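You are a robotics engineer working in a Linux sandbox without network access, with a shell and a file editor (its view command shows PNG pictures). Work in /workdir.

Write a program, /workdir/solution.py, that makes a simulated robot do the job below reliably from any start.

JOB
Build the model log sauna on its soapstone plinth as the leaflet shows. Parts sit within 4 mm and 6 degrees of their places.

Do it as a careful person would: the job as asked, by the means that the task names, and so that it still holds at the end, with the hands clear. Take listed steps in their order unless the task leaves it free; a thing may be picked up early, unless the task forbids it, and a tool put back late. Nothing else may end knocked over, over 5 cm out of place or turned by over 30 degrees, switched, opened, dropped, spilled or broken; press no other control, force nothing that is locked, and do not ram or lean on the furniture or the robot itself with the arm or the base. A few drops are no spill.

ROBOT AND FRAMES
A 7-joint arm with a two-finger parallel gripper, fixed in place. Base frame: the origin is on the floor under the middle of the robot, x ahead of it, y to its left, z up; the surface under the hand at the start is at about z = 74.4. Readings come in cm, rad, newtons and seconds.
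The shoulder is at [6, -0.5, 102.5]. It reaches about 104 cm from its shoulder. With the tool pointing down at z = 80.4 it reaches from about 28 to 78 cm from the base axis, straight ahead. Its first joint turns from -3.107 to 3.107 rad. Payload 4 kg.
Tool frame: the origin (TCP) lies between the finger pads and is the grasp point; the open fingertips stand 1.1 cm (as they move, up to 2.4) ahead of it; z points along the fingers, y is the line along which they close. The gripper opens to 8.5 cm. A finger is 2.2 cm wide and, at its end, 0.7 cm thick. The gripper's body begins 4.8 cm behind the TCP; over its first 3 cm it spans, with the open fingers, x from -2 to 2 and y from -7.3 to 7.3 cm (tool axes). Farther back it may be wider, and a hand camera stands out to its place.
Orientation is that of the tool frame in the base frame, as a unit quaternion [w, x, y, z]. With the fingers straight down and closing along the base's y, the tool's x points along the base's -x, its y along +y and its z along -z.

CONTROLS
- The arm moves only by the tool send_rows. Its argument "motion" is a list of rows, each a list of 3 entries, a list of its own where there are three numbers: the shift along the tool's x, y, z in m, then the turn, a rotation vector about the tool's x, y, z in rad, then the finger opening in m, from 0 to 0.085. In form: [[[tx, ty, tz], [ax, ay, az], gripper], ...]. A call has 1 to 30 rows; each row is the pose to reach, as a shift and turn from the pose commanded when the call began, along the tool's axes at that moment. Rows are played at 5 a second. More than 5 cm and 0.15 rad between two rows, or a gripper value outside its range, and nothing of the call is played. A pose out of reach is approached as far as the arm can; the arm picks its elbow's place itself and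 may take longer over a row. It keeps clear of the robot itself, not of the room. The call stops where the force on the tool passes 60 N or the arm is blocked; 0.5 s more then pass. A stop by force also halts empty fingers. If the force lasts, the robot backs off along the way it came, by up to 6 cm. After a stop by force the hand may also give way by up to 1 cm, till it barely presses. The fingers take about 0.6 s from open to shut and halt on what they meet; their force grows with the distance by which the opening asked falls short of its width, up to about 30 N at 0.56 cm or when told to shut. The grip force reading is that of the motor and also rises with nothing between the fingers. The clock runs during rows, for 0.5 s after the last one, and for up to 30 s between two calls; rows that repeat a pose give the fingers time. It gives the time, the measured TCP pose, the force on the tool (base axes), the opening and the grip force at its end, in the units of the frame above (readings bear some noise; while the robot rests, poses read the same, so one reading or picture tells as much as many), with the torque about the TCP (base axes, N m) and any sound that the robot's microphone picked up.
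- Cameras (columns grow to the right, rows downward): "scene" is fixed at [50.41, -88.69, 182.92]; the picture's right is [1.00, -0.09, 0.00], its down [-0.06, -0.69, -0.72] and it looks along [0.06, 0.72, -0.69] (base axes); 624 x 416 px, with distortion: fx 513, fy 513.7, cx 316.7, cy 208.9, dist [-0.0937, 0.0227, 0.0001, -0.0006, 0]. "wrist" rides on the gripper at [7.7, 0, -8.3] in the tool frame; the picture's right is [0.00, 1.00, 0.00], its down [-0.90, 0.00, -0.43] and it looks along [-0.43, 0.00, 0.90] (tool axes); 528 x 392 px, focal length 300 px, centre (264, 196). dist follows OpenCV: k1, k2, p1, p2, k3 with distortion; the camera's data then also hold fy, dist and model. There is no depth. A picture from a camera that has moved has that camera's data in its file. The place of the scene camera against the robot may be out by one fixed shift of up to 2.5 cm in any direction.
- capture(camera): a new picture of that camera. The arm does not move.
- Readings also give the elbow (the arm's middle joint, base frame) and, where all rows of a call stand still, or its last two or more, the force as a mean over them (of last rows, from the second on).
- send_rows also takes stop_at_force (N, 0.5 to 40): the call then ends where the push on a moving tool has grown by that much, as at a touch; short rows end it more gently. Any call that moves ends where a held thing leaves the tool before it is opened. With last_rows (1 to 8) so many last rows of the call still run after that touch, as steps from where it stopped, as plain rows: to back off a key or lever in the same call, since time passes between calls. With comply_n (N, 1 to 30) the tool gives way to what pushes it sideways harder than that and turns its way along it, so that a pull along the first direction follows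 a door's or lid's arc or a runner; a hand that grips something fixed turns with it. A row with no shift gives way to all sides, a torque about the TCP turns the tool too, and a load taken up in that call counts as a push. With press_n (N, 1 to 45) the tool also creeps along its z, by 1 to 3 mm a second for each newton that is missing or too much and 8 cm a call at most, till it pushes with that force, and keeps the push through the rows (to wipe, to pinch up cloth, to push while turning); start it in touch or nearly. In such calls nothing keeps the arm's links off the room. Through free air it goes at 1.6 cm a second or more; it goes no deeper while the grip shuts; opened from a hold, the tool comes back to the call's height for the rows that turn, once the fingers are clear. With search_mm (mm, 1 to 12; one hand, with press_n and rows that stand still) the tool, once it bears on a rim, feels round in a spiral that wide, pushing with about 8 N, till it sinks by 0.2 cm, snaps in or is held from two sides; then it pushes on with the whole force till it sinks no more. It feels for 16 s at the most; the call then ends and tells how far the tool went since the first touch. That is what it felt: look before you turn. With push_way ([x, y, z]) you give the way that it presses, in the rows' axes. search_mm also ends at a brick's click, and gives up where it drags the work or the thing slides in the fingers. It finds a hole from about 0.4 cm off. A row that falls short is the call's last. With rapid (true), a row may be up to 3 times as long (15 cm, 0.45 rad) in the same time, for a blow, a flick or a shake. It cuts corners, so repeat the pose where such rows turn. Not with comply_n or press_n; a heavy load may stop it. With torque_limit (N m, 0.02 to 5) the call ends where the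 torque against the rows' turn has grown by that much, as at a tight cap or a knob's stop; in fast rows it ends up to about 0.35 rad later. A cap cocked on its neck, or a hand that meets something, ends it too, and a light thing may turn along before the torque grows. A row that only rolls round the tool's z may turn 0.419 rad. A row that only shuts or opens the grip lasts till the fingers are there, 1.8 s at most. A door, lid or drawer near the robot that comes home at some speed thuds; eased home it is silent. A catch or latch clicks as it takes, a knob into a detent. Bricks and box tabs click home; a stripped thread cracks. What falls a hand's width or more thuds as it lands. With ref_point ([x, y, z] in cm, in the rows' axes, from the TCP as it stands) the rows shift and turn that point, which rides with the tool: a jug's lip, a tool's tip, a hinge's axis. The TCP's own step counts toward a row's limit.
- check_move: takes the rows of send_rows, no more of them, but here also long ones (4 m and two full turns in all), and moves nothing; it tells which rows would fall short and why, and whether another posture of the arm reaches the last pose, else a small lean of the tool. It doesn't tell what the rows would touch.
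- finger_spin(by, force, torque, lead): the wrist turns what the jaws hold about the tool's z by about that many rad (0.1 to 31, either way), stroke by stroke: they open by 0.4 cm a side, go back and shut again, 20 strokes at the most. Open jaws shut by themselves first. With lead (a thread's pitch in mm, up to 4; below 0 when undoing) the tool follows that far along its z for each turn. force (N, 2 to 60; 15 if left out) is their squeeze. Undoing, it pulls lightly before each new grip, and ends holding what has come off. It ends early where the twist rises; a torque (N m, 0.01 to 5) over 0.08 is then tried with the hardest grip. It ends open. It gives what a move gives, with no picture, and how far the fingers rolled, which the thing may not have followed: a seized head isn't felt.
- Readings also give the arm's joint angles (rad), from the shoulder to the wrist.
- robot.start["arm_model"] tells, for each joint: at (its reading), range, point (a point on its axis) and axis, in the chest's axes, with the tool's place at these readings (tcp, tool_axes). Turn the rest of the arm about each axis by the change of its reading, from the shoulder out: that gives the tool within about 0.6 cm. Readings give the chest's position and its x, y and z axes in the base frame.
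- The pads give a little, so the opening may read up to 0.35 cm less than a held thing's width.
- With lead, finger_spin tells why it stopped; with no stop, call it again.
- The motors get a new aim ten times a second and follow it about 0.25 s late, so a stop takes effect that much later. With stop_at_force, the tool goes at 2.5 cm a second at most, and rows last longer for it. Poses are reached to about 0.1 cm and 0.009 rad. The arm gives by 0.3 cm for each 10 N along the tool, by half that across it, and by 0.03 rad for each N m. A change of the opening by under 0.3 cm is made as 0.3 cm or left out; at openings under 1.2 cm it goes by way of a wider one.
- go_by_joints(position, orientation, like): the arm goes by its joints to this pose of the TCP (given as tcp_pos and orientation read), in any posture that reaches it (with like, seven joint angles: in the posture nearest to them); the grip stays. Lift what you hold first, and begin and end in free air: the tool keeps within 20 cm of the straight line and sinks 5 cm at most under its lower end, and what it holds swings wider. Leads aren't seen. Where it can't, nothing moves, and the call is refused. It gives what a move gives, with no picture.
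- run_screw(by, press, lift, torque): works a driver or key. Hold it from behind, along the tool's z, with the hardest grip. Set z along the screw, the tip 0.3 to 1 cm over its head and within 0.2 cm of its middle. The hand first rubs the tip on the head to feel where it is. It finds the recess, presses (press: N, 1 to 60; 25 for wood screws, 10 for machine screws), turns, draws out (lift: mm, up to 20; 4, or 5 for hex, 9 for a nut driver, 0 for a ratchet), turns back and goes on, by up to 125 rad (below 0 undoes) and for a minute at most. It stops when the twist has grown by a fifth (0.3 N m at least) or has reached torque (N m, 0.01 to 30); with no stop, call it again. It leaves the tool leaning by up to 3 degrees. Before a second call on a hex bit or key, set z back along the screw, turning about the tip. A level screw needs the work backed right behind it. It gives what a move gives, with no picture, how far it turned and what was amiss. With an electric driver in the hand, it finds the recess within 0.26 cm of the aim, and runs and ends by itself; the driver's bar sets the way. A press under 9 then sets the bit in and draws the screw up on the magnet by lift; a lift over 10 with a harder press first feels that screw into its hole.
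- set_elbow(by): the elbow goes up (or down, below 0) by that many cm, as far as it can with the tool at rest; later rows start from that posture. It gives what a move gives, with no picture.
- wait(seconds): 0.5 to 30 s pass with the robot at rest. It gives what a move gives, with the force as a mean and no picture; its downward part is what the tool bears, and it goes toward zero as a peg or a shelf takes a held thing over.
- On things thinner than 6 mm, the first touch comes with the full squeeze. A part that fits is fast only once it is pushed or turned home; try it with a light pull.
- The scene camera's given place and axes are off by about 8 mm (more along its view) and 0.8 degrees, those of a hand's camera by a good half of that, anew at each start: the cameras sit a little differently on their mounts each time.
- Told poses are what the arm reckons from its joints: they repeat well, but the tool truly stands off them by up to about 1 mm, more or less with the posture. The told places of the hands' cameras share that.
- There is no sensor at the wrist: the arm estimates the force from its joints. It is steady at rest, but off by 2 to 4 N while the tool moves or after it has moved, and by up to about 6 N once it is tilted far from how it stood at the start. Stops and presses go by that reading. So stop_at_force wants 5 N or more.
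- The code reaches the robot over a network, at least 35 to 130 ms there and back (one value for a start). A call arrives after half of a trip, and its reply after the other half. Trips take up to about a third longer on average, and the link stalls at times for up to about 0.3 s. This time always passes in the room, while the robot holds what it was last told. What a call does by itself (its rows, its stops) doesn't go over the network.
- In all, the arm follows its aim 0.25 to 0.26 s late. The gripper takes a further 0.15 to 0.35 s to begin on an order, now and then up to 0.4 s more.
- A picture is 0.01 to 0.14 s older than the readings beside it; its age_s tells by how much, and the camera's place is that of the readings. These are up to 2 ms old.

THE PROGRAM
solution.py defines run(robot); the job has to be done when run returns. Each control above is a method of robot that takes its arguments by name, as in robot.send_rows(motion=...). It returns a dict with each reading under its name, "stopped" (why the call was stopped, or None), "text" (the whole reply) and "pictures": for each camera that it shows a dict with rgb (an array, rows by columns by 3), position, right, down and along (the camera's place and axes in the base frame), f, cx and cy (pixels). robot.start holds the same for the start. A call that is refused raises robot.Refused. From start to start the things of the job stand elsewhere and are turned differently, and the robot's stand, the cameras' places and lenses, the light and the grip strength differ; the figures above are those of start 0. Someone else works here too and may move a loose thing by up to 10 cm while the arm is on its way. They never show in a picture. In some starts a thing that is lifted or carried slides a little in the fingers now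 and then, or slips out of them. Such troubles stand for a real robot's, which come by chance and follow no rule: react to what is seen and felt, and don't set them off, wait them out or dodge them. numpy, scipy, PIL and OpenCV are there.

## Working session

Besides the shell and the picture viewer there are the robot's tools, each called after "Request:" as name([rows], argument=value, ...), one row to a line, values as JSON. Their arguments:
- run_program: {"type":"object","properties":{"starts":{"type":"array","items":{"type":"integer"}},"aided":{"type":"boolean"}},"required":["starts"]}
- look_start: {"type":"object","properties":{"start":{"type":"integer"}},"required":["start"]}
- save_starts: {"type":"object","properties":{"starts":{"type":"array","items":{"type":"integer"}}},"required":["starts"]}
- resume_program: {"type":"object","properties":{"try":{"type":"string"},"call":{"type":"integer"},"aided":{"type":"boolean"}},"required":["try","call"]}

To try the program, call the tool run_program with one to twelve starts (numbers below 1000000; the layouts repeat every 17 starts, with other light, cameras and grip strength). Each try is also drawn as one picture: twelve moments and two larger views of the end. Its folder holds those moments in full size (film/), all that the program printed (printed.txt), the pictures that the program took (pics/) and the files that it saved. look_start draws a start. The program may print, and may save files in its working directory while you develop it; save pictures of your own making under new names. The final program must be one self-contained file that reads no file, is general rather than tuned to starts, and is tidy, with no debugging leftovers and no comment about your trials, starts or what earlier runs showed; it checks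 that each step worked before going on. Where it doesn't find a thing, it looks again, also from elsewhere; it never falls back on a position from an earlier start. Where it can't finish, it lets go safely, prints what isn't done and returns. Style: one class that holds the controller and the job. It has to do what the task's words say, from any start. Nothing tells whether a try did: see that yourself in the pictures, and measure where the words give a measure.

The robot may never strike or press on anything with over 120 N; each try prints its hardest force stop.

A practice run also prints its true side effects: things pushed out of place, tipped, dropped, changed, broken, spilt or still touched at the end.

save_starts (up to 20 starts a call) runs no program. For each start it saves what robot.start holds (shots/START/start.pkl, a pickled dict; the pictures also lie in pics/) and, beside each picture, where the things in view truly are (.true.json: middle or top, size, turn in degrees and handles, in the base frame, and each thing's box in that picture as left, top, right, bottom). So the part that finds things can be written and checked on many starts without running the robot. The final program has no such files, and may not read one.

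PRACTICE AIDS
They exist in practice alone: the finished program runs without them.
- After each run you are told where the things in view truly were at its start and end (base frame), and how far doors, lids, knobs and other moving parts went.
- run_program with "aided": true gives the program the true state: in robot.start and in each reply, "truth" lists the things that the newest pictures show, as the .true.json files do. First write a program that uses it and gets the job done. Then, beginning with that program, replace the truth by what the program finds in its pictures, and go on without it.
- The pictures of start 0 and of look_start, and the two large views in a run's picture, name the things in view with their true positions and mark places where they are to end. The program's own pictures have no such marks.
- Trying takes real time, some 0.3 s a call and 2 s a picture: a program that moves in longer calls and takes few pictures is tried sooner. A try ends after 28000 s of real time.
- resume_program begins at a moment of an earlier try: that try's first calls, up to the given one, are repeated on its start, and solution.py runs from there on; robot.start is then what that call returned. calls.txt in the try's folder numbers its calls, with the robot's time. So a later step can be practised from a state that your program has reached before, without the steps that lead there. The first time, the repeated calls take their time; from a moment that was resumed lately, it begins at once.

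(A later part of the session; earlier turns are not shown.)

Request:
run_program(starts=[104,106,107,108,109,110,111,112,113,114,115,116], aided=true)

```text
start 104: the program ran to its end; ended at 344 s after 196 calls; force stops 0; side effects: long log is still touched; picture: runs/011_start104/film.png
truly, at the start (base frame, cm): soapstone plinth middle [49.2, 28.4, 74.6], turned -55.0 degrees; short log middle [12.9, 49.9, 74.6], turned -44.0 degrees; short log middle [26.0, 36.2, 74.6], turned -43.0 degrees; short log middle [21.4, 46.7, 74.6], turned -42.0 degrees; short log middle [26.3, 30.5, 74.6], turned 135.0 degrees; short log middle [20.9, 56.0, 74.6], turned -43.0 degrees; short log middle [33.5, 42.8, 74.6], turned -35.0 degrees; long log middle [29.1, 53.9, 74.6], turned -45.0 degrees; long log middle [30.2, 58.6, 74.6], turned -43.0 degrees; long log middle [32.3, 62.4, 74.6], turned -44.0 degrees; long log middle [36.1, 75.8, 74.6], turned -75.0 degrees; stub log middle [43.0, 47.5, 74.6], turned 62.0 degrees; stub log middle [53.4, 54.3, 74.6], turned -95.0 degrees; stub log middle [46.7, 62.9, 74.6], turned 42.0 degrees; stub log middle [54.9, 44.6, 74.6], turned -167.0 degrees; log gable middle [47.9, 9.2, 76.2], turned -49.0 degrees
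truly, at the end (base frame, cm): soapstone plinth middle [49.2, 28.5, 74.6], turned -55.0 degrees; short log middle [53.3, 23.0, 76.0], turned 35.0 degrees; short log middle [26.0, 36.2, 74.6], turned -43.0 degrees; short log middle [21.4, 46.7, 74.6], turned -42.0 degrees; short log middle [26.3, 30.5, 74.6], turned 135.0 degrees; short log middle [20.9, 56.0, 74.6], turned -43.0 degrees; short log middle [45.5, 34.3, 76.0], turned -145.0 degrees; long log middle [29.1, 53.9, 74.6], turned -45.0 degrees; long log middle [30.2, 58.6, 74.6], turned -43.0 degrees; long log middle [53.0, 31.4, 79.0], turned -55.0 degrees; long log middle [36.1, 75.8, 74.6], turned -75.0 degrees; stub log middle [49.2, 21.1, 77.3], turned -55.0 degrees; stub log middle [42.3, 31.0, 77.3], turned 124.0 degrees; stub log middle [46.7, 62.9, 74.6], turned 42.0 degrees; stub log middle [54.9, 44.6, 74.6], turned -167.0 degrees; log gable middle [47.9, 9.2, 76.2], turned -49.0 degrees
 _ in range(3)):
           ~~~^^^^^^^^^^^^^^^^^^^^^^^^^^^^^^^^^^^^^^^^
  File "solution.py", line 1140, in <genexpr>
    if not any(self.add(kind, seat) for _ in range(3)):
               ~~~~~~~~^^^^^^^^^^^^
  File "solution.py", line 1132, in add
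    if self.holding(): raise RuntimeError("still holding")  #D
                       ^^^^^^^^^^^^^^^^^^^^^^^^^^^^^^^^^^^
RuntimeError: still holding

built 6 calls 196 real 401 cpu 27 lost 0

start 106: the program ran to its end; ended at 1028 s after 576 calls; force stops 0; side effects: none; picture: runs/011_start106/film.png
truly, at the start (base frame, cm): soapstone plinth middle [52.5, 20.8, 75.2], turned -50.0 degrees; short log middle [11.1, 47.5, 75.1], turned 127.0 degrees; short log middle [39.4, 16.6, 75.1], turned -57.0 degrees; short log middle [18.0, 53.1, 75.1], turned -64.0 degrees; short log middle [28.1, 27.7, 75.1], turned -34.0 degrees; short log middle [36.2, 49.9, 75.1], turned 137.0 degrees; short log middle [24.8, 38.5, 75.1], turned -135.0 degrees; long log middle [30.9, 46.5, 75.1], turned -49.0 degrees; long log middle [47.4, 61.1, 75.1], turned 132.0 degrees; long log middle [37.6, 55.4, 75.1], turned -52.0 degrees; long log middle [39.3, 61.2, 75.1], turned -52.0 degrees; stub log middle [74.0, 27.0, 75.1], turned 93.0 degrees; stub log middle [39.2, 34.2, 75.1], turned -51.0 degrees; stub log middle [57.6, 35.7, 75.1], turned -77.0 degrees; stub log middle [62.3, 41.4, 75.1], turned -31.0 degrees; log gable middle [62.8, 2.3, 76.8], turned -13.0 degrees
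truly, at the end (base frame, cm): soapstone plinth middle [52.5, 20.8, 75.2], turned -50.0 degrees; short log middle [57.1, 15.7, 76.5], turned -140.0 degrees; short log middle [48.4, 26.3, 79.1], turned -140.0 degrees; short log middle [57.1, 15.7, 81.7], turned 40.0 degrees; short log middle [57.1, 15.7, 79.1], turned -140.0 degrees; short log middle [48.4, 26.3, 76.5], turned 39.0 degrees; long log middle [56.2, 23.9, 80.4], turned 129.0 degrees; long log middle [56.2, 23.9, 77.8], turned -50.0 degrees; long log middle [56.2, 23.8, 83.0], turned 130.0 degrees; stub log middle [53.0, 13.5, 80.4], turned -50.0 degrees; stub log middle [53.0, 13.5, 77.8], turned -50.0 degrees; red model door middle [49.2, 18.1, 78.4], turned -51.0 degrees; dark model roof middle [52.8, 20.8, 87.9], turned 130.0 degrees; model chimney middle [52.8, 20.7, 93.1], turned 40.0 degrees
built 20 calls 576 real 1000 cpu 66 lost 0

start 107: the program ran to its end; ended at 760 s after 439 calls; force stops 0; side effects: none; picture: runs/011_start107/film.png
truly, at the start (base frame, cm): soapstone plinth middle [47.5, 34.0, 76.3], turned -45.0 degrees; short log middle [9.4, 53.0, 76.2], turned -46.0 degrees; short log middle [21.5, 40.4, 76.2], turned -69.0 degrees; short log middle [14.6, 56.0, 76.2], turned -57.0 degrees; short log middle [26.7, 44.7, 76.2], turned -47.0 degrees; short log middle [19.0, 59.5, 76.2], turned -49.0 degrees; short log middle [30.5, 46.7, 76.2], turned -44.0 degrees; long log middle [27.3, 58.1, 76.2], turned -54.0 degrees; long log middle [34.6, 57.0, 76.2], turned -47.0 degrees; long log middle [43.4, 66.3, 76.2], turned 45.0 degrees; long log middle [34.7, 79.2, 76.2], turned -63.0 degrees; stub log middle [32.3, 68.1, 76.2], turned 156.0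 degrees; stub log middle [51.7, 51.6, 76.2], turned 38.0 degrees; stub log middle [63.2, 39.8, 76.2], turned 136.0 degrees; stub log middle [49.7, 59.4, 76.2], turned -56.0 degrees; log gable middle [50.9, 15.7, 77.9], turned 40.0 degrees
truly, at the end (base frame, cm): soapstone plinth middle [47.5, 34.0, 76.3], turned -45.0 degrees; short log middle [42.8, 39.0, 80.2], turned -135.0 degrees; short log middle [52.5, 29.4, 77.7], turned -135.0 degrees; short log middle [42.8, 39.1, 77.7], turned -135.0 degrees; short log middle [42.8, 39.0, 82.8], turned 45.0 degrees; long log middle [50.8, 37.4, 81.5], turned -45.0 degrees; long log middle [50.8, 37.4, 78.9], turned 135.0 degrees; long log middle [50.8, 37.3, 84.1], turned 135.0 degrees; long log middle [44.5, 31.0, 84.1], turned -45.0 degrees; stub log middle [40.3, 35.2, 81.5], turned 135.0 degrees; stub log middle [40.2, 35.3, 78.9], turned 135.0 degrees; log gable middle [42.8, 39.1, 87.1], turned 45.0 degrees; dark model roof middle [47.6, 34.2, 89.0], turned 135.0 degrees; model chimney middle [47.6, 34.2, 94.2], turned 135.0 degrees
built 20 calls 439 real 740 cpu 31 lost 0

start 108: the program ran to its end; ended at 991 s after 578 calls; force stops 0; side effects: none; picture: runs/011_start108/film.png
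truly, at the start (base frame, cm): soapstone plinth middle [46.4, 34.4, 76.3], turned 43.0 degrees; short log middle [-1.6, 56.2, 76.2], turned 162.0 degrees; short log middle [13.9, 40.2, 76.2], turned -48.0 degrees; short log middle [9.0, 57.0, 76.2], turned -38.0 degrees; short log middle [19.4, 45.2, 76.2], turned -43.0 degrees; short log middle [11.6, 61.8, 76.2], turned 139.0 degrees; short log middle [26.2, 51.1, 76.2], turned -49.0 degrees; long log middle [24.5, 61.1, 76.2], turned 129.0 degrees; long log middle [44.6, 78.3, 76.2], turned -71.0 degrees; long log middle [24.6, 67.3, 76.2], turned -43.0 degrees; long log middle [30.7, 71.7, 76.2], turned -20.0 degrees; stub log middle [38.0, 50.7, 76.2], turned -116.0 degrees; stub log middle [44.2, 50.0, 76.2], turned 52.0 degrees; stub log middle [29.0, 36.3, 76.2], turned -106.0 degrees; stub log middle [54.3, 52.2, 76.2], turned 124.0 degrees; log gable middle [43.8, 16.8, 77.9], turned -39.0 degrees
truly, at the end (base frame, cm): soapstone plinth middle [46.4, 34.4, 76.3], turned 43.0 degrees; short log middle [51.2, 39.2, 82.8], turned 133.0 degrees; short log middle [41.4, 29.9, 82.8], turned -47.0 degrees; short log middle [41.3, 29.9, 77.7], turned 133.0 degrees; short log middle [51.3, 39.3, 80.2], turned -46.0 degrees; short log middle [41.3, 29.9, 80.2], turned 133.0 degrees; short log middle [51.2, 39.3, 77.7], turned -47.0 degrees; long log middle [43.2, 37.8, 78.9], turned 43.0 degrees; long log middle [49.4, 31.3, 84.1], turned 43.0 degrees; long log middle [43.2, 37.8, 81.5], turned -136.0 degrees; long log middle [43.1, 37.8, 84.1], turned 43.0 degrees; stub log middle [45.0, 27.3, 78.9], turned -137.0 degrees; stub log middle [45.1, 27.2, 81.5], turned -137.0 degrees; log gable middle [41.3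, 29.8, 87.1], turned -46.0 degrees; dark model roof middle [46.4, 34.6, 89.0], turned 43.0 degrees; model chimney middle [46.4, 34.6, 94.2], turned -137.0 degrees
built 20 calls 578 real 1002 cpu 46 lost 0

start 109: the program ran to its end; ended at 328 s after 148 calls; force stops 0; side effects: none; picture: runs/011_start109/film.png
truly, at the start (base frame, cm): soapstone plinth middle [48.3, 36.8, 75.8], turned -41.0 degrees; short log middle [11.1, 46.2, 75.7], turned 136.0 degrees; short log middle [16.5, 47.5, 75.7], turned -41.0 degrees; short log middle [14.0, 54.4, 75.7], turned -42.0 degrees; short log middle [26.6, 43.0, 75.7], turned -42.0 degrees; short log middle [17.6, 56.6, 75.7], turned -44.0 degrees; short log middle [30.9, 47.2, 75.7], turned -40.0 degrees; long log middle [22.5, 60.1, 75.7], turned -42.0 degrees; long log middle [30.1, 58.6, 75.7], turned -43.0 degrees; long log middle [27.1, 67.7, 75.7], turned -45.0 degrees; long log middle [34.7, 67.9, 75.7], turned -49.0 degrees; stub log middle [38.4, 20.7, 75.7], turned 131.0 degrees; stub log middle [45.4, 54.4, 75.7], turned 45.0 degrees; stub log middle [63.7, 42.6, 75.7], turned -87.0 degrees; stub log middle [47.9, 73.9, 75.7], turned -89.0 degrees; log gable middle [43.9, 24.0, 77.4], turned 148.0 degrees
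truly, at the end (base frame, cm): soapstone plinth middle [48.3, 36.8, 75.8], turned -41.0 degrees; short log middle [11.1, 46.2, 75.7], turned 136.0 degrees; short log middle [16.5, 47.5, 75.7], turned -41.0 degrees; short log middle [14.0, 54.4, 75.7], turned -42.0 degrees; short log middle [26.6, 43.0, 75.7], turned -42.0 degrees; short log middle [17.6, 56.6, 75.7], turned -44.0 degrees; short log middle [30.9, 47.2, 75.7], turned -40.0 degrees; long log middle [22.5, 60.1, 75.7], turned -42.0 degrees; long log middle [30.1, 58.6, 75.7], turned -43.0 degrees; long log middle [27.1, 67.7, 75.7], turned -45.0 degrees; long log middle [34.7, 67.9, 75.7], turned -49.0 degrees; stub log middle [38.4, 20.7, 75.7], turned 131.0 degrees; stub log middle [45.4, 54.4, 75.7], turned 45.0 degrees; stub log middle [63.7, 42.6, 75.7], turned -87.0 degrees; stub log middle [47.9, 73.9, 75.7], turned -89.0 degrees; log gable middle [43.9, 24.0, 77.4], turned 148.0 degrees
Not done: the stove of step 2 and all that follows it.
built 0 calls 148 real 339 cpu 54 lost 0

start 110: the program ran to its end; ended at 860 s after 566 calls; force stops 0; side effects: none; picture: runs/011_start110/film.png
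truly, at the start (base frame, cm): soapstone plinth middle [55.6, 14.5, 75.3], turned -53.0 degrees; short log middle [19.4, 38.2, 75.2], turned -53.0 degrees; short log middle [36.1, 18.6, 75.2], turned 122.0 degrees; short log middle [19.5, 45.6, 75.2], turned 135.0 degrees; short log middle [38.2, 26.2, 75.2], turned 130.0 degrees; short log middle [28.0, 42.9, 75.2], turned -49.0 degrees; short log middle [63.5, 39.8, 75.2], turned -46.0 degrees; long log middle [35.4, 40.2, 75.2], turned -54.0 degrees; long log middle [31.3, 55.7, 75.2], turned -59.0 degrees; long log middle [41.7, 50.7, 75.2], turned -53.0 degrees; long log middle [46.8, 53.0, 75.2], turned -47.0 degrees; stub log middle [71.1, 25.9, 75.2], turned -30.0 degrees; stub log middle [66.9, 20.7, 75.2], turned 163.0 degrees; stub log middle [56.2, 38.4, 75.2], turned -17.0 degrees; stub log middle [52.2, 58.5, 75.2], turned 83.0 degrees; log gable middle [62.0, -7.7, 76.9], turned 151.0 degrees
truly, at the end (base frame, cm): soapstone plinth middle [55.6, 14.5, 75.3], turned -53.0 degrees; short log middle [51.6, 20.3, 79.2], turned 35.0 degrees; short log middle [59.8, 9.1, 79.3], turned -141.0 degrees; short log middle [46.4, 29.4, 75.2], turned 47.0 degrees; short log middle [51.6, 20.1, 76.7], turned -143.0 degrees; short log middle [28.0, 42.9, 75.2], turned -49.0 degrees; short log middle [59.8, 9.2, 76.7], turned -142.0 degrees; long log middle [35.4, 40.2, 75.2], turned -54.0 degrees; long log middle [31.3, 55.7, 75.2], turned -59.0 degrees; long log middle [59.2, 17.4, 80.6], turned 126.0 degrees; long log middle [59.2, 17.4, 78.0], turned 127.0 degrees; stub log middle [48.9, 16.4, 80.0], turned 127.0 degrees; stub log middle [45.3, 21.3, 76.8], turned 133.0 degrees; stub log middle [55.7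, 7.0, 80.5], turned -53.0 degrees; log gable middle [62.0, -7.7, 76.9], turned 151.0 degrees; log gable middle [68.5, -3.5, 76.9], turned -49.0 degrees
Not done: the short log of step 7 and all that follows it.
built 12 calls 566 real 1020 cpu 44 lost 0

start 111: the program ran to its end; ended at 970 s after 526 calls; force stops 0; side effects: none; picture: runs/011_start111/film.png
truly, at the start (base frame, cm): soapstone plinth middle [50.7, 33.0, 75.9], turned -48.0 degrees; short log middle [6.7, 56.8, 75.8], turned 152.0 degrees; short log middle [29.2, 35.0, 75.8], turned -44.0 degrees; short log middle [13.3, 59.6, 75.8], turned 143.0 degrees; short log middle [29.5, 40.7, 75.8], turned -46.0 degrees; short log middle [16.2, 44.0, 75.8], turned -47.0 degrees; short log middle [31.8, 44.2, 75.8], turned -48.0 degrees; long log middle [28.4, 57.1, 75.8], turned -44.0 degrees; long log middle [28.9, 62.8, 75.8], turned -50.0 degrees; long log middle [26.0, 74.8, 75.8], turned 125.0 degrees; long log middle [48.4, 69.5, 75.8], turned 115.0 degrees; stub log middle [48.1, 54.7, 75.8], turned 37.0 degrees; stub log middle [47.0, 17.2, 75.8], turned -174.0 degrees; stub log middle [54.0, 53.5, 75.8], turned 60.0 degrees; stub log middle [61.7, 45.6, 75.8], turned -97.0 degrees; log gable middle [68.6, 9.1, 77.5], turned 133.0 degrees
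truly, at the end (base frame, cm): soapstone plinth middle [50.7, 33.0, 75.9], turned -48.0 degrees; short log middle [46.4, 38.2, 79.8], turned 41.0 degrees; short log middle [55.4, 28.0, 77.2], turned 41.0 degrees; short log middle [46.4, 38.2, 77.2], turned -138.0 degrees; short log middle [46.4, 38.2, 82.4], turned 42.0 degrees; long log middle [54.3, 36.1, 81.1], turned -48.0 degrees; long log middle [54.3, 36.1, 78.5], turned -48.0 degrees; long log middle [54.2, 36.2, 83.7], turned 132.0 degrees; long log middle [47.6, 30.1, 83.7], turned -48.0 degrees; stub log middle [43.6, 34.6, 81.1], turned 132.0 degrees; stub log middle [43.6, 34.6, 78.5], turned 131.0 degrees; log gable middle [46.4, 38.3, 86.6], turned -139.0 degrees; dark model roof middle [51.0, 33.1, 88.6], turned -48.0 degrees; model chimney middle [51.1, 33.1, 93.8], turned 41.0 degrees
built 20 calls 526 real 914 cpu 63 lost 0

start 112: the program ran to its end; ended at 377 s after 173 calls; force stops 0; side effects: none; picture: runs/011_start112/film.png
truly, at the start (base frame, cm): soapstone plinth middle [53.9, 25.9, 75.5], turned -43.0 degrees; short log middle [9.1, 47.3, 75.5], turned 123.0 degrees; short log middle [33.7, 22.1, 75.5], turned 135.0 degrees; short log middle [15.5, 49.9, 75.5], turned -51.0 degrees; short log middle [28.7, 35.5, 75.5], turned -37.0 degrees; short log middle [21.7, 50.1, 75.5], turned -45.0 degrees; short log middle [69.0, 33.6, 75.5], turned 131.0 degrees; long log middle [28.7, 49.6, 75.5], turned -39.0 degrees; long log middle [34.2, 52.9, 75.5], turned -48.0 degrees; long log middle [36.1, 57.3, 75.5], turned -43.0 degrees; long log middle [42.4, 60.8, 75.5], turned 141.0 degrees; stub log middle [39.3, 34.8, 75.5], turned 135.0 degrees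; stub log middle [44.3, 39.3, 75.5], turned -36.0 degrees; stub log middle [49.6, 48.8, 75.5], turned 48.0 degrees; stub log middle [65.3, 30.7, 75.5], turned 126.0 degrees; log gable middle [74.2, -4.6, 77.1], turned -139.0 degrees
truly, at the end (base frame, cm): soapstone plinth middle [53.9, 25.9, 75.5], turned -43.0 degrees; short log middle [9.1, 47.3, 75.5], turned 123.0 degrees; short log middle [33.7, 22.1, 75.5], turned 135.0 degrees; short log middle [15.5, 49.9, 75.5], turned -51.0 degrees; short log middle [28.7, 35.5, 75.5], turned -37.0 degrees; short log middle [21.7, 50.1, 75.5], turned -45.0 degrees; short log middle [69.0, 33.6, 75.5], turned 131.0 degrees; long log middle [28.7, 49.6, 75.5], turned -39.0 degrees; long log middle [34.2, 52.9, 75.5], turned -48.0 degrees; stub log middle [39.3, 34.8, 75.5], turned 135.0 degrees; stub log middle [44.3, 39.3, 75.5], turned -36.0 degrees; stub log middle [65.3, 30.7, 75.5], turned 126.0 degrees; log gable middle [74.2, -4.6, 77.1], turned -139.0 degrees; log gable middle [67.1, 3.6, 77.1], turned 96.0 degrees; red model door middle [60.0, 1.9, 77.4], turned 5.0 degrees; dark model roof middle [80.2, 14.4, 78.2], turned -43.0 degrees
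Not done: the door of step 2 and all that follows it.
built 1 calls 173 real 360 cpu 38 lost 0

start 113: the program ran to its end; ended at 625 s after 309 calls; force stops 0; side effects: stub log is still touched; picture: runs/011_start113/film.png
truly, at the start (base frame, cm): soapstone plinth middle [35.0, 41.2, 74.9], turned 33.0 degrees; short log middle [-13.2, 55.2, 74.8], turned -51.0 degrees; short log middle [4.2, 42.7, 74.8], turned -40.0 degrees; short log middle [-4.5, 56.2, 74.8], turned -34.0 degrees; short log middle [8.4, 44.8, 74.8], turned -42.0 degrees; short log middle [-1.4, 60.1, 74.8], turned -47.0 degrees; short log middle [11.8, 47.0, 74.8], turned -40.0 degrees; long log middle [4.1, 62.2, 74.8], turned -46.0 degrees; long log middle [5.4, 68.5, 74.8], turned -39.0 degrees; long log middle [8.4, 72.7, 74.8], turned -42.0 degrees; long log middle [25.6, 77.1, 74.8], turned 67.0 degrees; stub log middle [25.2, 56.4, 74.8], turned -52.0 degrees; stub log middle [28.8, 62.7, 74.8], turned 175.0 degrees; stub log middle [20.0, 30.5, 74.8], turned -176.0 degrees; stub log middle [14.1, 79.0, 74.8], turned 10.0 degrees; log gable middle [31.2, 20.2, 76.5], turned -65.0 degrees
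truly, at the end (base frame, cm): soapstone plinth middle [35.0, 41.2, 74.9], turned 33.0 degrees; short log middle [-13.2, 55.2, 74.8], turned -51.0 degrees; short log middle [4.2, 42.7, 74.8], turned -40.0 degrees; short log middle [29.1, 37.8, 76.3], turned -57.0 degrees; short log middle [8.4, 44.8, 74.8], turned -42.0 degrees; short log middle [40.5, 45.2, 76.3], turned -57.0 degrees; short log middle [11.8, 47.0, 74.8], turned -40.0 degrees; long log middle [4.1, 62.2, 74.8], turned -46.0 degrees; long log middle [5.4, 68.5, 74.8], turned -39.0 degrees; long log middle [8.4, 72.7, 74.8], turned -42.0 degrees; long log middle [25.6, 77.1, 74.8], turned 67.0 degrees; stub log middle [22.1, 51.6, 74.8], turned -128.0 degrees; stub log middle [28.8, 62.7, 74.8], turned 175.0 degrees; stub log middle [32.1, 56.1, 76.7], turned -165.0 degrees; log gable middle [31.2, 20.2, 76.5], turned -65.0 degrees; log gable middle [68.2, 8.4, 76.5], turned 63.0 degrees
 _ in range(3)):
           ~~~^^^^^^^^^^^^^^^^^^^^^^^^^^^^^^^^^^^^^^^^
  File "solution.py", line 1140, in <genexpr>
    if not any(self.add(kind, seat) for _ in range(3)):
               ~~~~~~~~^^^^^^^^^^^^
  File "solution.py", line 1132, in add
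    if self.holding(): raise RuntimeError("still holding")  #D
                       ^^^^^^^^^^^^^^^^^^^^^^^^^^^^^^^^^^^
RuntimeError: still holding

built 4 calls 309 real 682 cpu 96 lost 0

start 114: the program ran to its end; ended at 723 s after 381 calls; force stops 0; side effects: short log is still touched; picture: runs/011_start114/film.png
truly, at the start (base frame, cm): soapstone plinth middle [46.4, 36.2, 75.1], turned -39.0 degrees; short log middle [5.6, 51.4, 75.0], turned -40.0 degrees; short log middle [22.2, 37.8, 75.0], turned -36.0 degrees; short log middle [10.9, 53.0, 75.0], turned -39.0 degrees; short log middle [37.1, 54.1, 75.0], turned -125.0 degrees; short log middle [10.5, 60.0, 75.0], turned -55.0 degrees; short log middle [41.7, 19.3, 75.0], turned -41.0 degrees; long log middle [20.0, 58.5, 75.0], turned -39.0 degrees; long log middle [23.9, 60.3, 75.0], turned -39.0 degrees; long log middle [25.8, 63.3, 75.0], turned -41.0 degrees; long log middle [35.5, 79.8, 75.0], turned 52.0 degrees; stub log middle [29.1, 42.4, 75.0], turned -65.0 degrees; stub log middle [33.6, 29.8, 75.0], turned 16.0 degrees; stub log middle [49.9, 50.8, 75.0], turned 168.0 degrees; stub log middle [62.8, 42.4, 75.0], turned -150.0 degrees; log gable middle [75.8, 3.6, 76.7], turned 142.0 degrees
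truly, at the end (base frame, cm): soapstone plinth middle [46.4, 36.2, 75.1], turned -39.0 degrees; short log middle [5.6, 51.4, 75.0], turned -40.0 degrees; short log middle [41.2, 40.7, 79.1], turned 51.0 degrees; short log middle [10.9, 53.0, 75.0], turned -39.0 degrees; short log middle [51.7, 32.1, 76.5], turned -129.0 degrees; short log middle [51.6, 32.0, 80.8], turned 51.0 degrees; short log middle [41.2, 40.7, 76.5], turned 50.0 degrees; long log middle [20.0, 58.5, 75.0], turned -39.0 degrees; long log middle [23.9, 60.3, 75.0], turned -39.0 degrees; long log middle [25.8, 63.3, 75.0], turned -41.0 degrees; long log middle [49.3, 39.9, 77.8], turned -39.0 degrees; stub log middle [48.1, 29.2, 77.8], turned -40.0 degrees; stub log middle [33.6, 29.8, 75.0], turned 16.0 degrees; stub log middle [39.1, 36.7, 77.8], turned 140.0 degrees; stub log middle [62.8, 42.4, 75.0], turned -150.0 degrees; log gable middle [75.8, 3.6, 76.7], turned 142.0 degrees
 _ in range(3)):
           ~~~^^^^^^^^^^^^^^^^^^^^^^^^^^^^^^^^^^^^^^^^
  File "solution.py", line 1140, in <genexpr>
    if not any(self.add(kind, seat) for _ in range(3)):
               ~~~~~~~~^^^^^^^^^^^^
  File "solution.py", line 1132, in add
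    if self.holding(): raise RuntimeError("still holding")  #D
                       ^^^^^^^^^^^^^^^^^^^^^^^^^^^^^^^^^^^
RuntimeError: still holding

built 8 calls 381 real 741 cpu 90 lost 0

start 115: the program ran to its end; ended at 807 s after 444 calls; force stops 0; side effects: none; picture: runs/011_start115/film.png
truly, at the start (base frame, cm): soapstone plinth middle [49.1, 28.0, 76.2], turned -50.0 degrees; short log middle [7.4, 56.3, 76.1], turned 120.0 degrees; short log middle [28.2, 46.5, 76.1], turned -47.0 degrees; short log middle [20.7, 69.6, 76.1], turned -148.0 degrees; short log middle [38.9, 17.8, 76.1], turned -47.0 degrees; short log middle [41.4, 71.4, 76.1], turned 141.0 degrees; short log middle [24.8, 37.4, 76.1], turned 97.0 degrees; long log middle [26.3, 56.6, 76.1], turned -45.0 degrees; long log middle [29.6, 59.3, 76.1], turned -50.0 degrees; long log middle [34.2, 63.0, 76.1], turned -55.0 degrees; long log middle [36.2, 67.2, 76.1], turned -52.0 degrees; stub log middle [39.9, 44.9, 76.1], turned -44.0 degrees; stub log middle [43.6, 51.6, 76.1], turned -172.0 degrees; stub log middle [15.3, 54.6, 76.1], turned -54.0 degrees; stub log middle [54.4, 45.7, 76.1], turned 66.0 degrees; log gable middle [58.6, 9.6, 77.8], turned -79.0 degrees
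truly, at the end (base frame, cm): soapstone plinth middle [49.1, 28.0, 76.2], turned -50.0 degrees; short log middle [44.9, 33.4, 77.5], turned 40.0 degrees; short log middle [53.7, 23.0, 77.5], turned -140.0 degrees; short log middle [44.9, 33.4, 82.7], turned -140.0 degrees; short log middle [44.9, 33.4, 80.1], turned -140.0 degrees; short log middle [53.6, 23.0, 80.1], turned -140.0 degrees; long log middle [52.7, 31.1, 78.8], turned -50.0 degrees; long log middle [52.7, 31.1, 81.4], turned -50.0 degrees; long log middle [52.8, 31.1, 84.0], turned -50.0 degrees; long log middle [45.9, 25.3, 84.0], turned -50.0 degrees; stub log middle [42.0, 29.8, 78.8], turned 130.0 degrees; stub log middle [42.1, 29.8, 81.4], turned 130.0 degrees; log gable middle [45.0, 33.5, 86.9], turned -140.0 degrees; red model door middle [45.8, 25.3, 79.4], turned -50.0 degrees; dark model roof middle [49.3, 28.2, 88.9], turned 130.0 degrees; model chimney middle [49.3, 28.2, 94.1], turned -50.0 degrees
built 20 calls 444 real 769 cpu 41 lost 0

start 116: the program ran to its end; ended at 961 s after 454 calls; force stops 0; side effects: none; picture: runs/011_start116/film.png
truly, at the start (base frame, cm): soapstone plinth middle [54.0, 29.7, 74.3], turned -48.0 degrees; short log middle [13.7, 52.0, 74.3], turned 140.0 degrees; short log middle [25.3, 38.8, 74.3], turned -35.0 degrees; short log middle [20.5, 52.2, 74.3], turned 136.0 degrees; short log middle [32.9, 38.6, 74.3], turned -45.0 degrees; short log middle [23.5, 54.9, 74.3], turned -44.0 degrees; short log middle [37.1, 28.3, 74.3], turned -45.0 degrees; long log middle [23.7, 61.5, 74.3], turned 128.0 degrees; long log middle [31.8, 60.6, 74.3], turned -46.0 degrees; long log middle [38.4, 60.5, 74.3], turned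 -40.0 degrees; long log middle [40.8, 65.8, 74.3], turned -46.0 degrees; stub log middle [64.2, 37.9, 74.3], turned 166.0 degrees; stub log middle [39.8, 41.4, 74.3], turned 29.0 degrees; stub log middle [50.6, 51.4, 74.3], turned 68.0 degrees; stub log middle [41.7, 77.3, 74.3], turned 27.0 degrees; log gable middle [64.6, 11.9, 75.9], turned -40.0 degrees
truly, at the end (base frame, cm): soapstone plinth middle [54.0, 29.7, 74.3], turned -48.0 degrees; short log middle [58.8, 24.9, 78.3], turned -138.0 degrees; short log middle [58.8, 24.8, 75.7], turned 42.0 degrees; short log middle [20.5, 52.2, 74.3], turned 136.0 degrees; short log middle [49.7, 35.0, 78.3], turned 42.0 degrees; short log middle [23.5, 54.9, 74.3], turned -44.0 degrees; short log middle [49.7, 34.9, 75.7], turned -138.0 degrees; long log middle [57.6, 32.9, 77.0], turned 132.0 degrees; long log middle [31.8, 60.6, 74.3], turned -46.0 degrees; long log middle [38.4, 60.5, 74.3], turned -40.0 degrees; long log middle [40.8, 65.8, 74.3], turned -46.0 degrees; stub log middle [68.9, 40.1, 73.9], turned 125.0 degrees; stub log middle [46.9, 31.3, 77.0], turned 132.0 degrees; stub log middle [54.9, 22.5, 77.0], turned -48.0 degrees; stub log middle [46.9, 31.2, 79.6], turned 132.0 degrees; log gable middle [64.6, 11.9, 75.9], turned -40.0 degrees
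Not done: the stub log of step 6 and all that follows it.
built 10 calls 454 real 938 cpu 155 lost 1
```

```bash
cd /workdir && cat > ev.sh <<'E'
#!/bin/bash
# ev.sh RUN start... : unusual lines only
r=$1; shift
for s in "$@"; do echo "== $s"; awk '/choose/{k=$3 ($4 ~ /log/ ? "" : "")} /SLID/{print k, prev} /MOVED|LOST|park|stock|down False|plinth\?|Error|NOTE/{print k, $0} /confirm/{x=($4=="log")?$5:$4; if (x<0.5) print k,$0} /placed/{x=($4=="log")?$5:$4; y=($4=="log")?$6:$5; if (x<0.5||y>0.2) print k,$0} / seat /{if ($3>0.25) print k,$0} {prev=$0}' runs/${r}_start$s/trace.txt | sed 's/  */ /g; s/array//g' | cut -c1-${W:-110} | head -${N:-40}; done
E
chmod +x ev.sh; ./ev.sh 011 104 106 107 108 109 111 112 115
```

```text
== 104
 31 plinth? [49.75 29.11 74.22] 0.78
 42 stock 20 miss {} extra {} []
long 153 hold 0.36/0.37 px 2.1 [ 0.04 0. -0.25] [-0. 2.2 0. ] 1.8
long 156 hold 0.39/0.37 px 3.3 [ 0.03 0. -0.13] [ 0. 2.46 -0. ] 1.8
long 156 seat 0.90 [-0.16 -0.08 0.4 ]
long 162 down False [-0.01 -0.02 0.33] 0.34 [-0.9, -0.8, 0.7]
long 163 hold 0.50/0.37 px 2.8 [-0.04 0. -0.17] [ 0. 0.76 -0. ] 1.8
long 163 seat 0.67 [-0.15 0.02 0.5 ]
long 170 down False [ 0. -0.11 0.46] 0.17 [-0.7, -2.1, 0.9]
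long 171 seat 0.47 [0. 0.04 0.46]
long 175 down False [0.01 0.04 0.47] 0.19 [-0.7, -0.5, 0.9]
long 176 seat 0.46 [-0. 0.07 0.46]
long 180 down False [0.04 0. 1.08] 0.36 [-1.3, -2.8, 0.3]
long 181 hold 0.45/0.37 px 1.4 [-0.02 -0. 0.03] [ 0. 0.51 -0. ] 1.8
long 181 seat 1.16 [-0.01 -0.17 1.07]
long 186 down False [ 0.04 -0.02 0.76] 0.56 [-2.4, -0.4, -0.4]
long 187 hold 0.42/0.37 px 3.6 [-0.03 -0. -0.01] [-0. -1.43 -0. ] 1.8
long 187 seat 1.05 [-0.21 0.04 0.75]
long 194 down False [ 0.06 -0.06 0.65] 0.25 [-1.6, -0.6, 1.4]
long 195 hold 0.43/0.37 px 1.9 [ 0.03 -0. -0.24] [-0. 1.74 -0. ] 1.8
long 195 seat 1.25 [ 0.01 -0.1 0.93]
long 196 park None
long if self.holding(): raise RuntimeError("still holding") #D
long RuntimeError: still holding
== 106
 34 plinth? [52.43 21.15 75.24] 0.76
 44 stock 21 miss {} extra {} []
stove 50 MOVED 0.29
stove 85 stock 16 miss {} extra {} []
stove 97 down False [0.02 0.04 0.56] 0.18 [-0.9, -1.7, 0.4]
stove 98 seat 0.56 [ 0.04 -0.06 0.55]
stove 102 down False [0.04 0.06 0.6 ] 0.24 [-1.0, -1.1, 2.2]
stove 103 seat 0.61 [ 0.02 -0.23 0.61]
stub 177 MOVED 0.22
stub 211 stock 16 miss {} extra {} []
long 256 MOVED 0.29
long 289 stock 16 miss {} extra {} []
stub 373 hold 0.45/0.51 px 4.8 [0.02 0. 0.28] [ 0. -0.65 0. ] 1.8
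stub 373 seat 0.40 [ 0.05 -0.01 -0.35]
stub 375 hold 0.42/0.51 px 1.9 [-0.04 -0. -0.02] [ 0. -1.87 0. ] 1.8
stub 379 hold 0.44/0.51 px 10.7 [-0.39 -0. 0.01] [-0. 1.9 -0. ] 1.8
long 445 hold 0.49/0.47 px 8.9 [-0.26 -0. 0.23] [ 0. -0.69 -0. ] 1.8
long 448 seat 0.39 [-0.01 0.11 0.3 ]
long 453 seat 0.37 [0.17 0.09 0.31]
long 458 seat 0.33 [-0.19 0.1 0.24]
long 463 seat 0.30 [-0.01 -0.03 0.29]
long 467 placed long log 0.49 0.07 0.0
roof 543 placed roof 0.62 0.24 0.2
chimney 554 down False [-0. 0.04 0.83] 0.48 [-0.1, 0.4, -0.1]
chimney 555 seat 0.86 [ 0.03 -0.03 0.84]
chimney 562 down False [-0.08 0.07 0.89] 0.39 [-0.8, -1.9, 0.6]
chimney 563 seat 0.89 [ 0.09 -0.17 0.88]
== 107
 30 plinth? [47.15 34.13 76.45] 0.81
 41 stock 19 miss {} extra {} []
short 190 hold 0.70/0.75 px 2.9 [-0. 0. 0.07] [-0. -2.06 0. ] 1.8
short 196 seat 0.34 [-0.02 0.04 0.29]
short 203 down False [0.06 0.07 0.9 ] 0.57 [-0.1, 0.5, 2.2]
short 204 seat 0.97 [-0.18 0. 0.91]
short 212 seat 0.32 [0.14 0.07 0.28]
stub 239 park [15.28 57.26 74.97]
long 330 hold 0.87/0.76 px 4.3 [-0.02 -0. -0.12] [ 0. -0.74 -0. ] 1.8
long 330 seat 0.28 [0.07 0.06 0.13]
long 341 park [28.55 62.04 74.97]
gable 379 hold 0.95/0.92 px 8.2 [-0.01 0. 0.65] [-0. -0.11 0. ] 1.8
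== 108
 29 plinth? [46. 34.13 75.94] 0.75
 40 stock 19 miss {} extra {} []
short 82 MOVED 0.28
short 111 stock 14 miss {} extra {} []
stub 161 hold 0.35/0.54 px 2.9 [ 0.39 0. -0.36] [-0. 1.17 0. ] 1.8
stub 161 seat 0.51 [-0.25 -0.04 0.43]
stub 163 hold 0.54/0.54 px 3.0 [-0.42 -0. 0.38] [-0. -1.49 0. ] 1.8
stub 166 down False [-0.03 -0.06 0.43] 0.46 [-1.0, 0.6, -0.7]
stub 167 hold 0.48/0.54 px 17.5 [-0.36 -0. 0.19] [ 0. -14.27 -0. ] 1.8
stub 167 seat 1.41 [0.52 0.01 0.55]
stub 172 down False [-0.12 -0.12 1. ] 0.27 [-3.1, 0.1, 1.6]
stub 173 seat 1.01 [ 0.28 -0.03 0.99]
stub 179 down False [-0.07 -0.22 4.21] 0.31 [0.2, 1.6, 2.5]
stub 180 seat 4.24 [0.17 0.18 4.23]
stub 187 down False [-0.15 -0.13 4.13] 0.27 [-0.3, 0.5, -0.2]
stub 188 hold 0.49/0.54 px 2.3 [-0.25 -0. 0.21] [-0. -1.79 -0. ] 1.8
stub 188 seat 4.02 [ 0.35 -0.19 3.9 ]
stub 195 down False [-0.11 -0.11 3.77] 0.33 [-0.8, -0.4, 0.9]
stub 196 hold 0.54/0.54 px 17.9 [ 0.5 -0. -0.69] [-0. 17.23 0. ] 1.8
stub 196 seat 5.28 [-0.83 0.06 4.22]
stub 201 hold 0.37/0.54 px 2.3 [ 0.27 0. -0.23] [-0. 0.45 -0. ] 1.8
stub 201 seat 0.31 [-0.06 -0.13 0.27]
stub 219 down False [0.06 0.06 0.56] 0.43 [-3.7, -1.6, -0.8]
stub 220 seat 0.64 [0.12 0.03 0.61]
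stub 225 down False [-0.04 -0.01 0.53] 0.45 [-0.8, -0.4, 0.7]
stub 226 seat 0.56 [0.07 0.01 0.54]
long 379 park [27.44 62.41 74.92]
long 382 hold 0.46/0.46 px 8.6 [-0.04 -0. -0.18] [ 0. -2.13 0. ] 1.8
long 388 hold 0.58/0.46 px 3.0 [-0. -0. 0.08] [-0. -1.68 0. ] 1.8
long 388 seat 0.44 [ 0.06 -0.02 0.07]
long 393 hold 0.65/0.46 px 2.8 [0.07 0. 0.03] [-0. -1. 0.] 1.8
long 393 seat 0.34 [-0.19 -0.04 0.11]
long 411 hold 0.61/0.58 px 1.9 [-0.03 -0. 0.12] [ 0. -1.37 -0. ] 1.8
long 427 park [35.29 59.14 74.92]
long 446 hold 0.50/0.53 px 1.9 [-0.03 0. 0.12] [-0. -1.37 0. ] 1.8
long 449 hold 0.57/0.53 px 3.5 [ 0.08 -0. -0.08] [0. 1.35 0. ] 1.8
long 449 seat 0.31 [-0.1 -0.03 0.1 ]
gable 462 hold 0.84/0.84 px 5.0 [-0.01 0. 0.28] [ 0. 0.72 -0. ] 1.8
gable 478 hold 0.76/0.76 px 5.2 [-0.04 0. 0.21] [-0. 1.34 0. ] 1.8
chimney 516 down False [0.04 0.04 0.9 ] 0.25 [-1.8, -1.0, 2.1]
== 109
 29 plinth? [48.15 37.06 75.22] 0.81
 40 stock 19 miss {} extra {} []
stove 47 MOVED 0.30
stove 76 stock 14 miss {} extra {} []
stove 83 MOVED 0.27
stove 112 stock 14 miss {} extra {} []
stove 119 MOVED 0.26
stove 148 stock 14 miss {} extra {} []
== 111
 31 plinth? [51.11 33.04 76.14] 0.84
 42 stock 20 miss {} extra {} []
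stove 48 MOVED 0.26
stove 81 stock 15 miss {} extra {} []
stove 87 MOVED 0.27
stove 119 stock 15 miss {} extra {} []
short 181 hold 0.71/0.70 px 2.4 [-0.07 0. 0.09] [ 0. -0.23 -0. ] 1.8
long 366 MOVED 0.29
long 398 stock 15 miss {} extra {} []
long 410 down False [ 0. -0.01 0.58] 0.25 [-1.3, -0.3, 0.0]
long 411 seat 0.58 [-0.01 0.01 0.57]
long 429 park [36.37 58.59 74.53]
== 112
 29 plinth? [54.27 26.06 76.11] 0.89
 40 stock 19 miss {} extra {} []
stove 49 park [59.97 1.67 74.18]
door 117 stock 14 miss {} extra {'lump': 1} [('lump', ([123.88, 22.25, 74.18]), ([0., 0., 1.]))]
door 153 stock 14 miss {} extra {'lump': 2} [('lump', ([115.81, 31.44, 74.18]), ([0., 0., 1.])), ('lump', ([10
door 161 park [59.97 1.91 74.18]
== 115
 29 plinth? [48.74 27.97 75.73] 0.66
 40 stock 19 miss {} extra {} []
stove 47 MOVED 0.28
stove 76 stock 14 miss {} extra {} []
short 139 hold 0.84/0.52 px 4.3 [ 0.02 -0. 0.1 ] [ 0. -2.71 0. ] 1.8
long 184 confirm long log 0.49 0.18 0.1 [ 0. 0. 39. 0. 0. 0.]
short 306 park [25.39 58.89 74.79]
short 309 hold 0.71/0.57 px 17.0 [0. 0. 0.42] [0. 5.22 0. ] 1.8
```

```bash
cd /workdir && N=32 W=100 ./ev.sh 011 110 113 114 116
```

```text
== 110
 33 plinth? [87.37 34.89 76.32] 0.35
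 33 plinth? [55.75 14.49 74.47] 0.84
 44 stock 21 miss {} extra {} []
stove 51 MOVED 0.28
stove 85 stock 16 miss {} extra {} []
short 127 hold 0.59/0.34 px 9.5 [-0.05 -0. 0.57] [-0. 0.4 -0. ] 1.8
short 147 hold 0.55/0.65 px 5.2 [ 0.03 -0. 0.25] [0. 1.01 0. ] 1.8
short 147 seat 0.33 [ 0.07 0.04 -0.22]
stub 160 hold 0.43/0.35 px 7.0 [-0.14 -0. 0.58] [-0. -1.62 -0. ] 1.8
stub 165 hold 0.37/0.35 px 1.8 [ 0.15 0. -0.17] [-0. 1.35 0. ] 1.8
stub 165 seat 0.30 [ 0.28 -0.08 0.21]
stub 169 placed stub log 0.46 0.27 0.7
short 220 down False [0.11 0.1 0.61] 0.53 [-0.6, -0.2, 1.7]
short 221 seat 0.70 [-0.19 -0.01 0.63]
short 223 hold 0.52/0.34 px 11.8 [-0.03 -0. 0.38] [ 0. -9.01 -0. ] 1.8
short 226 hold 0.46/0.34 px 3.8 [ 0.03 -0. -0.04] [ 0. -2.13 -0. ] 1.8
short 226 seat 0.54 [-0.19 0.06 0.3 ]
short 228 hold 0.47/0.34 px 1.5 [0.05 0. 0.01] [ 0. -0.65 -0. ] 1.8
short 231 hold 0.58/0.34 px 3.0 [ 0.07 0. -0.09] [ 0. -1.44 -0. ] 1.8
short 231 seat 0.58 [-0.05 -0.01 0.4 ]
short 235 down False [0.08 0.07 0.33] 0.30 [-0.2, -0.4, 0.8]
short 236 hold 0.50/0.34 px 3.8 [ 0.06 0. -0.07] [ 0. -2.11 -0. ] 1.8
short 236 seat 0.68 [-0.14 0.13 0.41]
short 238 hold 0.52/0.34 px 2.2 [ 0.01 -0. -0.07] [ 0. -0.65 -0. ] 1.8
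short 243 down False [0.09 0.01 0.55] 0.12 [0.8, 0.8, 0.8]
short 244 hold 0.58/0.34 px 1.4 [ 0.01 -0. 0.09] [ 0. -1.66 -0. ] 1.8
short 244 seat 0.71 [-0.06 -0.11 0.48]
short 248 down False [0.07 0.07 0.43] 0.28 [-1.0, -1.1, 1.1]
short 249 seat 0.50 [-0.31 0.07 0.46]
short 254 hold 0.61/0.34 px 1.8 [ 0.01 -0. 0.03] [ 0. -1.83 -0. ] 1.8
short 254 seat 0.50 [ 0.13 -0.07 0.27]
short 255 park [53. 33.97 73.97]
== 113
 34 plinth? [34.59 41.56 74.8 ] 0.83
 45 stock 21 miss {'leaflet': 1} extra {'roof': 1, 'door': 1, 'lump': 1} [('roof', ([58.97, 51.78, 7
 54 stock 25 miss {'leaflet': 1} extra {'roof': 1, 'door': 1, 'lump': 1} [('roof', ([58.97, 51.78, 7
 65 stock 29 miss {'leaflet': 1} extra {'roof': 1, 'door': 1, 'lump': 1} [('roof', ([58.97, 51.78, 7
stove 72 MOVED 0.30
stove 105 stock 16 miss {'leaflet': 1} extra {'roof': 2, 'lump': 1} [('roof', ([58.97, 51.8 , 79.98]
stove 119 stock 22 miss {'leaflet': 1} extra {'lump': 1} [('lump', ([55.25, 64.16, 73.57]), ([0., 0.
stove 119 stock 22 miss {'leaflet': 1} extra {'lump': 1} [('lump', ([55.25, 64.16, 73.57]), ([0., 0.
stub 198 hold 0.43/0.65 px 2.5 [-0.3 -0. 0.26] [-0. -1.35 0. ] 1.8
stub 198 seat 0.42 [ 0.22 -0.05 -0.33]
stub 200 hold 0.59/0.65 px 2.5 [ 0.28 0. -0.24] [0. 1.14 0. ] 1.8
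stub 203 hold 0.44/0.65 px 2.2 [-0.27 -0. 0.24] [ 0. -1.41 0. ] 1.8
stub 203 seat 0.42 [ 0.11 -0.05 -0.33]
stub 205 hold 0.61/0.65 px 2.1 [ 0.24 0. -0.22] [0. 1.22 0. ] 1.8
stub 209 down False [ 0.01 -0.04 0.45] 0.47 [0.6, -0.1, -1.8]
stub 210 seat 0.50 [0.08 0.06 0.47]
stub 216 hold 0.48/0.65 px 10.0 [ 0.48 0. -0.44] [0. 8.49 0. ] 1.8
stub 216 seat 0.87 [-0.64 0.09 0.34]
stub 220 down False [0.07 0.06 0.85] 0.20 [0.8, 0.0, 0.3]
stub 221 seat 0.90 [-0.12 -0.14 0.88]
stub 226 down False [-0. -0.03 0.84] 0.20 [0.5, -0.4, 0.1]
stub 227 seat 0.88 [-0.22 0.1 0.85]
stub 229 hold 0.45/0.65 px 2.4 [-0.25 0. 0.27] [ 0. -2.71 -0. ] 1.8
stub 231 down False [0.06 0.06 0.6 ] 0.20 [0.6, -1.3, 0.2]
stub 232 seat 0.63 [ 0.14 -0.12 0.61]
stub 233 park [21.99 51.58 73.57]
stub 235 hold 0.53/0.65 px 4.1 [-0.4 0. 0.44] [-0. -4.41 0. ] 1.8
stub 258 hold 0.43/0.50 px 3.2 [ 0.38 0. -0.35] [0. 1.55 0. ] 1.8
stub 258 seat 0.54 [-0.29 0. 0.43]
stub 260 hold 0.59/0.50 px 1.5 [ 0.18 0. -0.17] [0. 1.51 0. ] 1.8
stub 262 down False [ 0.02 -0.02 1.17] 0.22 [0.5, 0.0, -1.1]
stub 263 hold 0.42/0.50 px 2.0 [-0.25 -0. 0.22] [-0. -1.73 0. ] 1.8
== 114
 29 plinth? [46.77 36.08 75.52] 0.84
 40 stock 19 miss {} extra {} []
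short 102 MOVED 0.18
short 131 stock 14 miss {} extra {} []
short 147 hold 0.46/0.63 px 1.5 [ 0.05 0. -0.08] [ 0. 0.48 -0. ] 1.8
stub 157 MOVED 0.26
stub 186 stock 14 miss {} extra {} []
stub 199 down False [-0.06 -0. 0.56] 0.09 [-1.2, 0.6, 1.0]
stub 200 seat 0.59 [0.05 0.04 0.58]
stub 205 down False [-0.05 -0.01 0.58] 0.09 [-2.5, 1.2, 0.7]
stub 206 seat 0.57 [0.19 0.07 0.57]
stub 229 down False [ 0.03 -0.01 0.59] 0.40 [-1.3, 3.0, 1.6]
stub 230 hold 0.49/0.54 px 11.5 [0.2 0. 0.47] [0. 7.57 0. ] 1.8
stub 230 seat 0.75 [ 0.32 -0.01 0.26]
stub 232 park [42.25 21.23 73.67]
stub 234 hold 0.40/0.54 px 12.0 [-0.11 -0. -0.6 ] [-0. -6.95 0. ] 1.8
stub 253 hold 0.56/0.58 px 9.0 [ 0.1 -0. 0.46] [0. 5.17 0. ] 1.8
stub 257 hold 0.50/0.58 px 2.3 [ 0.15 0. -0.13] [0. 1.34 0. ] 1.8
long 268 MOVED 0.28
long 298 stock 14 miss {} extra {'lump': 1} [('lump', ([67.06, 80.57, 73.67]), ([0., 0., 1.]))]
long 308 hold 0.48/0.38 px 2.7 [ 0.13 0. -0.22] [0. 0.64 0. ] 1.8
long 311 down False [-0.01 -0.01 0.16] 0.39 [-1.5, 1.3, 1.3]
short 342 hold 0.47/0.44 px 9.4 [-0.15 -0. 0.08] [ 0. -4.72 -0. ] 1.8
short 344 down False [0.06 0.01 0.6 ] 0.39 [0.3, -0.5, -0.1]
short 345 hold 0.52/0.44 px 18.2 [ 0.65 -0. -0.24] [-0. 2.64 -0. ] 1.8
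short 345 seat 1.16 [-0.74 0.05 0.88]
short 350 hold 0.48/0.44 px 3.9 [ 0.16 -0. -0.34] [-0. 1.28 -0. ] 1.8
short 350 seat 1.06 [-0.48 0.04 0.8 ]
short 352 hold 0.58/0.44 px 22.1 [-0.64 0. 0.07] [ 0. -0.2 -0. ] 1.8
short 357 down False [-0.02 0.03 0.33] 0.46 [-0.4, 0.9, 0.8]
short 358 seat 0.43 [ 0.14 -0.02 0.35]
short 363 seat 0.39 [-0.01 0.16 0.33]
== 116
 30 plinth? [54.03 29.45 74.56] 0.70
 41 stock 19 miss {} extra {} []
stub 122 down False [-0.08 0.05 0.58] 0.20 [-1.1, -0.7, 1.3]
stub 123 seat 0.59 [0.1 0.01 0.57]
stub 128 down False [-0.07 -0.01 0.59] 0.44 [-0.1, 0.5, 1.6]
stub 129 seat 0.60 [0.16 0.02 0.58]
stub 146 LOST stub log [63.49 33.89 82.44] 0.59
stub 173 stock 14 miss {} extra {} [('stub log', ([67.95, 39.34, 73.85]), ([0., 1., 0.]))]
stub 177 stock 16 miss {} extra {} [('stub log', ([67.95, 39.35, 73.85]), ([0., 1., 0.]))]
stub 179 stock 17 miss {} extra {} [('stub log', ([67.97, 39.34, 73.85]), ([0., 1., 0.]))]
long 207 hold 0.53/0.49 px 1.5 [-0.02 0. 0.07] [-0. -0.87 0. ] 1.79
short 224 hold 0.62/0.64 px 4.5 [-0.01 0. 0.21] [ 0. -2.49 -0. ] 1.79
short 230 seat 0.31 [ 0.02 -0.02 0.23]
short 268 stock 14 miss {} extra {} [('stub log', ([67.99, 39.37, 73.85]), ([0., 1., 0.]))]
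short 272 stock 16 miss {} extra {} [('stub log', ([68. , 39.33, 73.85]), ([0., 1., 0.]))]
short 274 stock 17 miss {} extra {} [('stub log', ([68. , 39.33, 73.85]), ([0., 1., 0.]))]
short 284 hold 0.74/0.58 px 21.5 [-0.02 -0. 1.4 ] [ 0. -0.97 0. ] 1.79
stub 299 park [16.14 65.21 72.95]
stub 333 confirm stub log 0.48 0.06 0.3 [ 0. 0. 17. 0. 0. 0.]
stub 337 MOVED 0.14
stub 366 stock 14 miss {} extra {} [('stub log', ([67.89, 39.39, 73.85]), ([0., 1., 0.]))]
stub 370 stock 16 miss {} extra {} [('stub log', ([67.91, 39.38, 73.85]), ([0., 1., 0.]))]
stub 372 stock 17 miss {} extra {} [('stub log', ([67.9 , 39.37, 73.85]), ([0., 1., 0.]))]
stub 378 MOVED 0.13
stub 407 stock 14 miss {} extra {} [('stub log', ([67.88, 39.38, 73.85]), ([0., 1., 0.]))]
stub 411 stock 16 miss {} extra {} [('stub log', ([67.88, 39.39, 73.85]), ([0., 1., 0.]))]
stub 413 stock 17 miss {} extra {} [('stub log', ([67.88, 39.37, 73.85]), ([0., 1., 0.]))]
stub 419 MOVED 0.15
stub 448 stock 14 miss {} extra {} [('stub log', ([67.85, 39.44, 73.85]), ([0., 1., 0.]))]
stub 452 stock 16 miss {} extra {} [('stub log', ([67.88, 39.42, 73.85]), ([0., 1., 0.]))]
stub 454 stock 17 miss {} extra {} [('stub log', ([67.86, 39.39, 73.85]), ([0., 1., 0.]))]
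```

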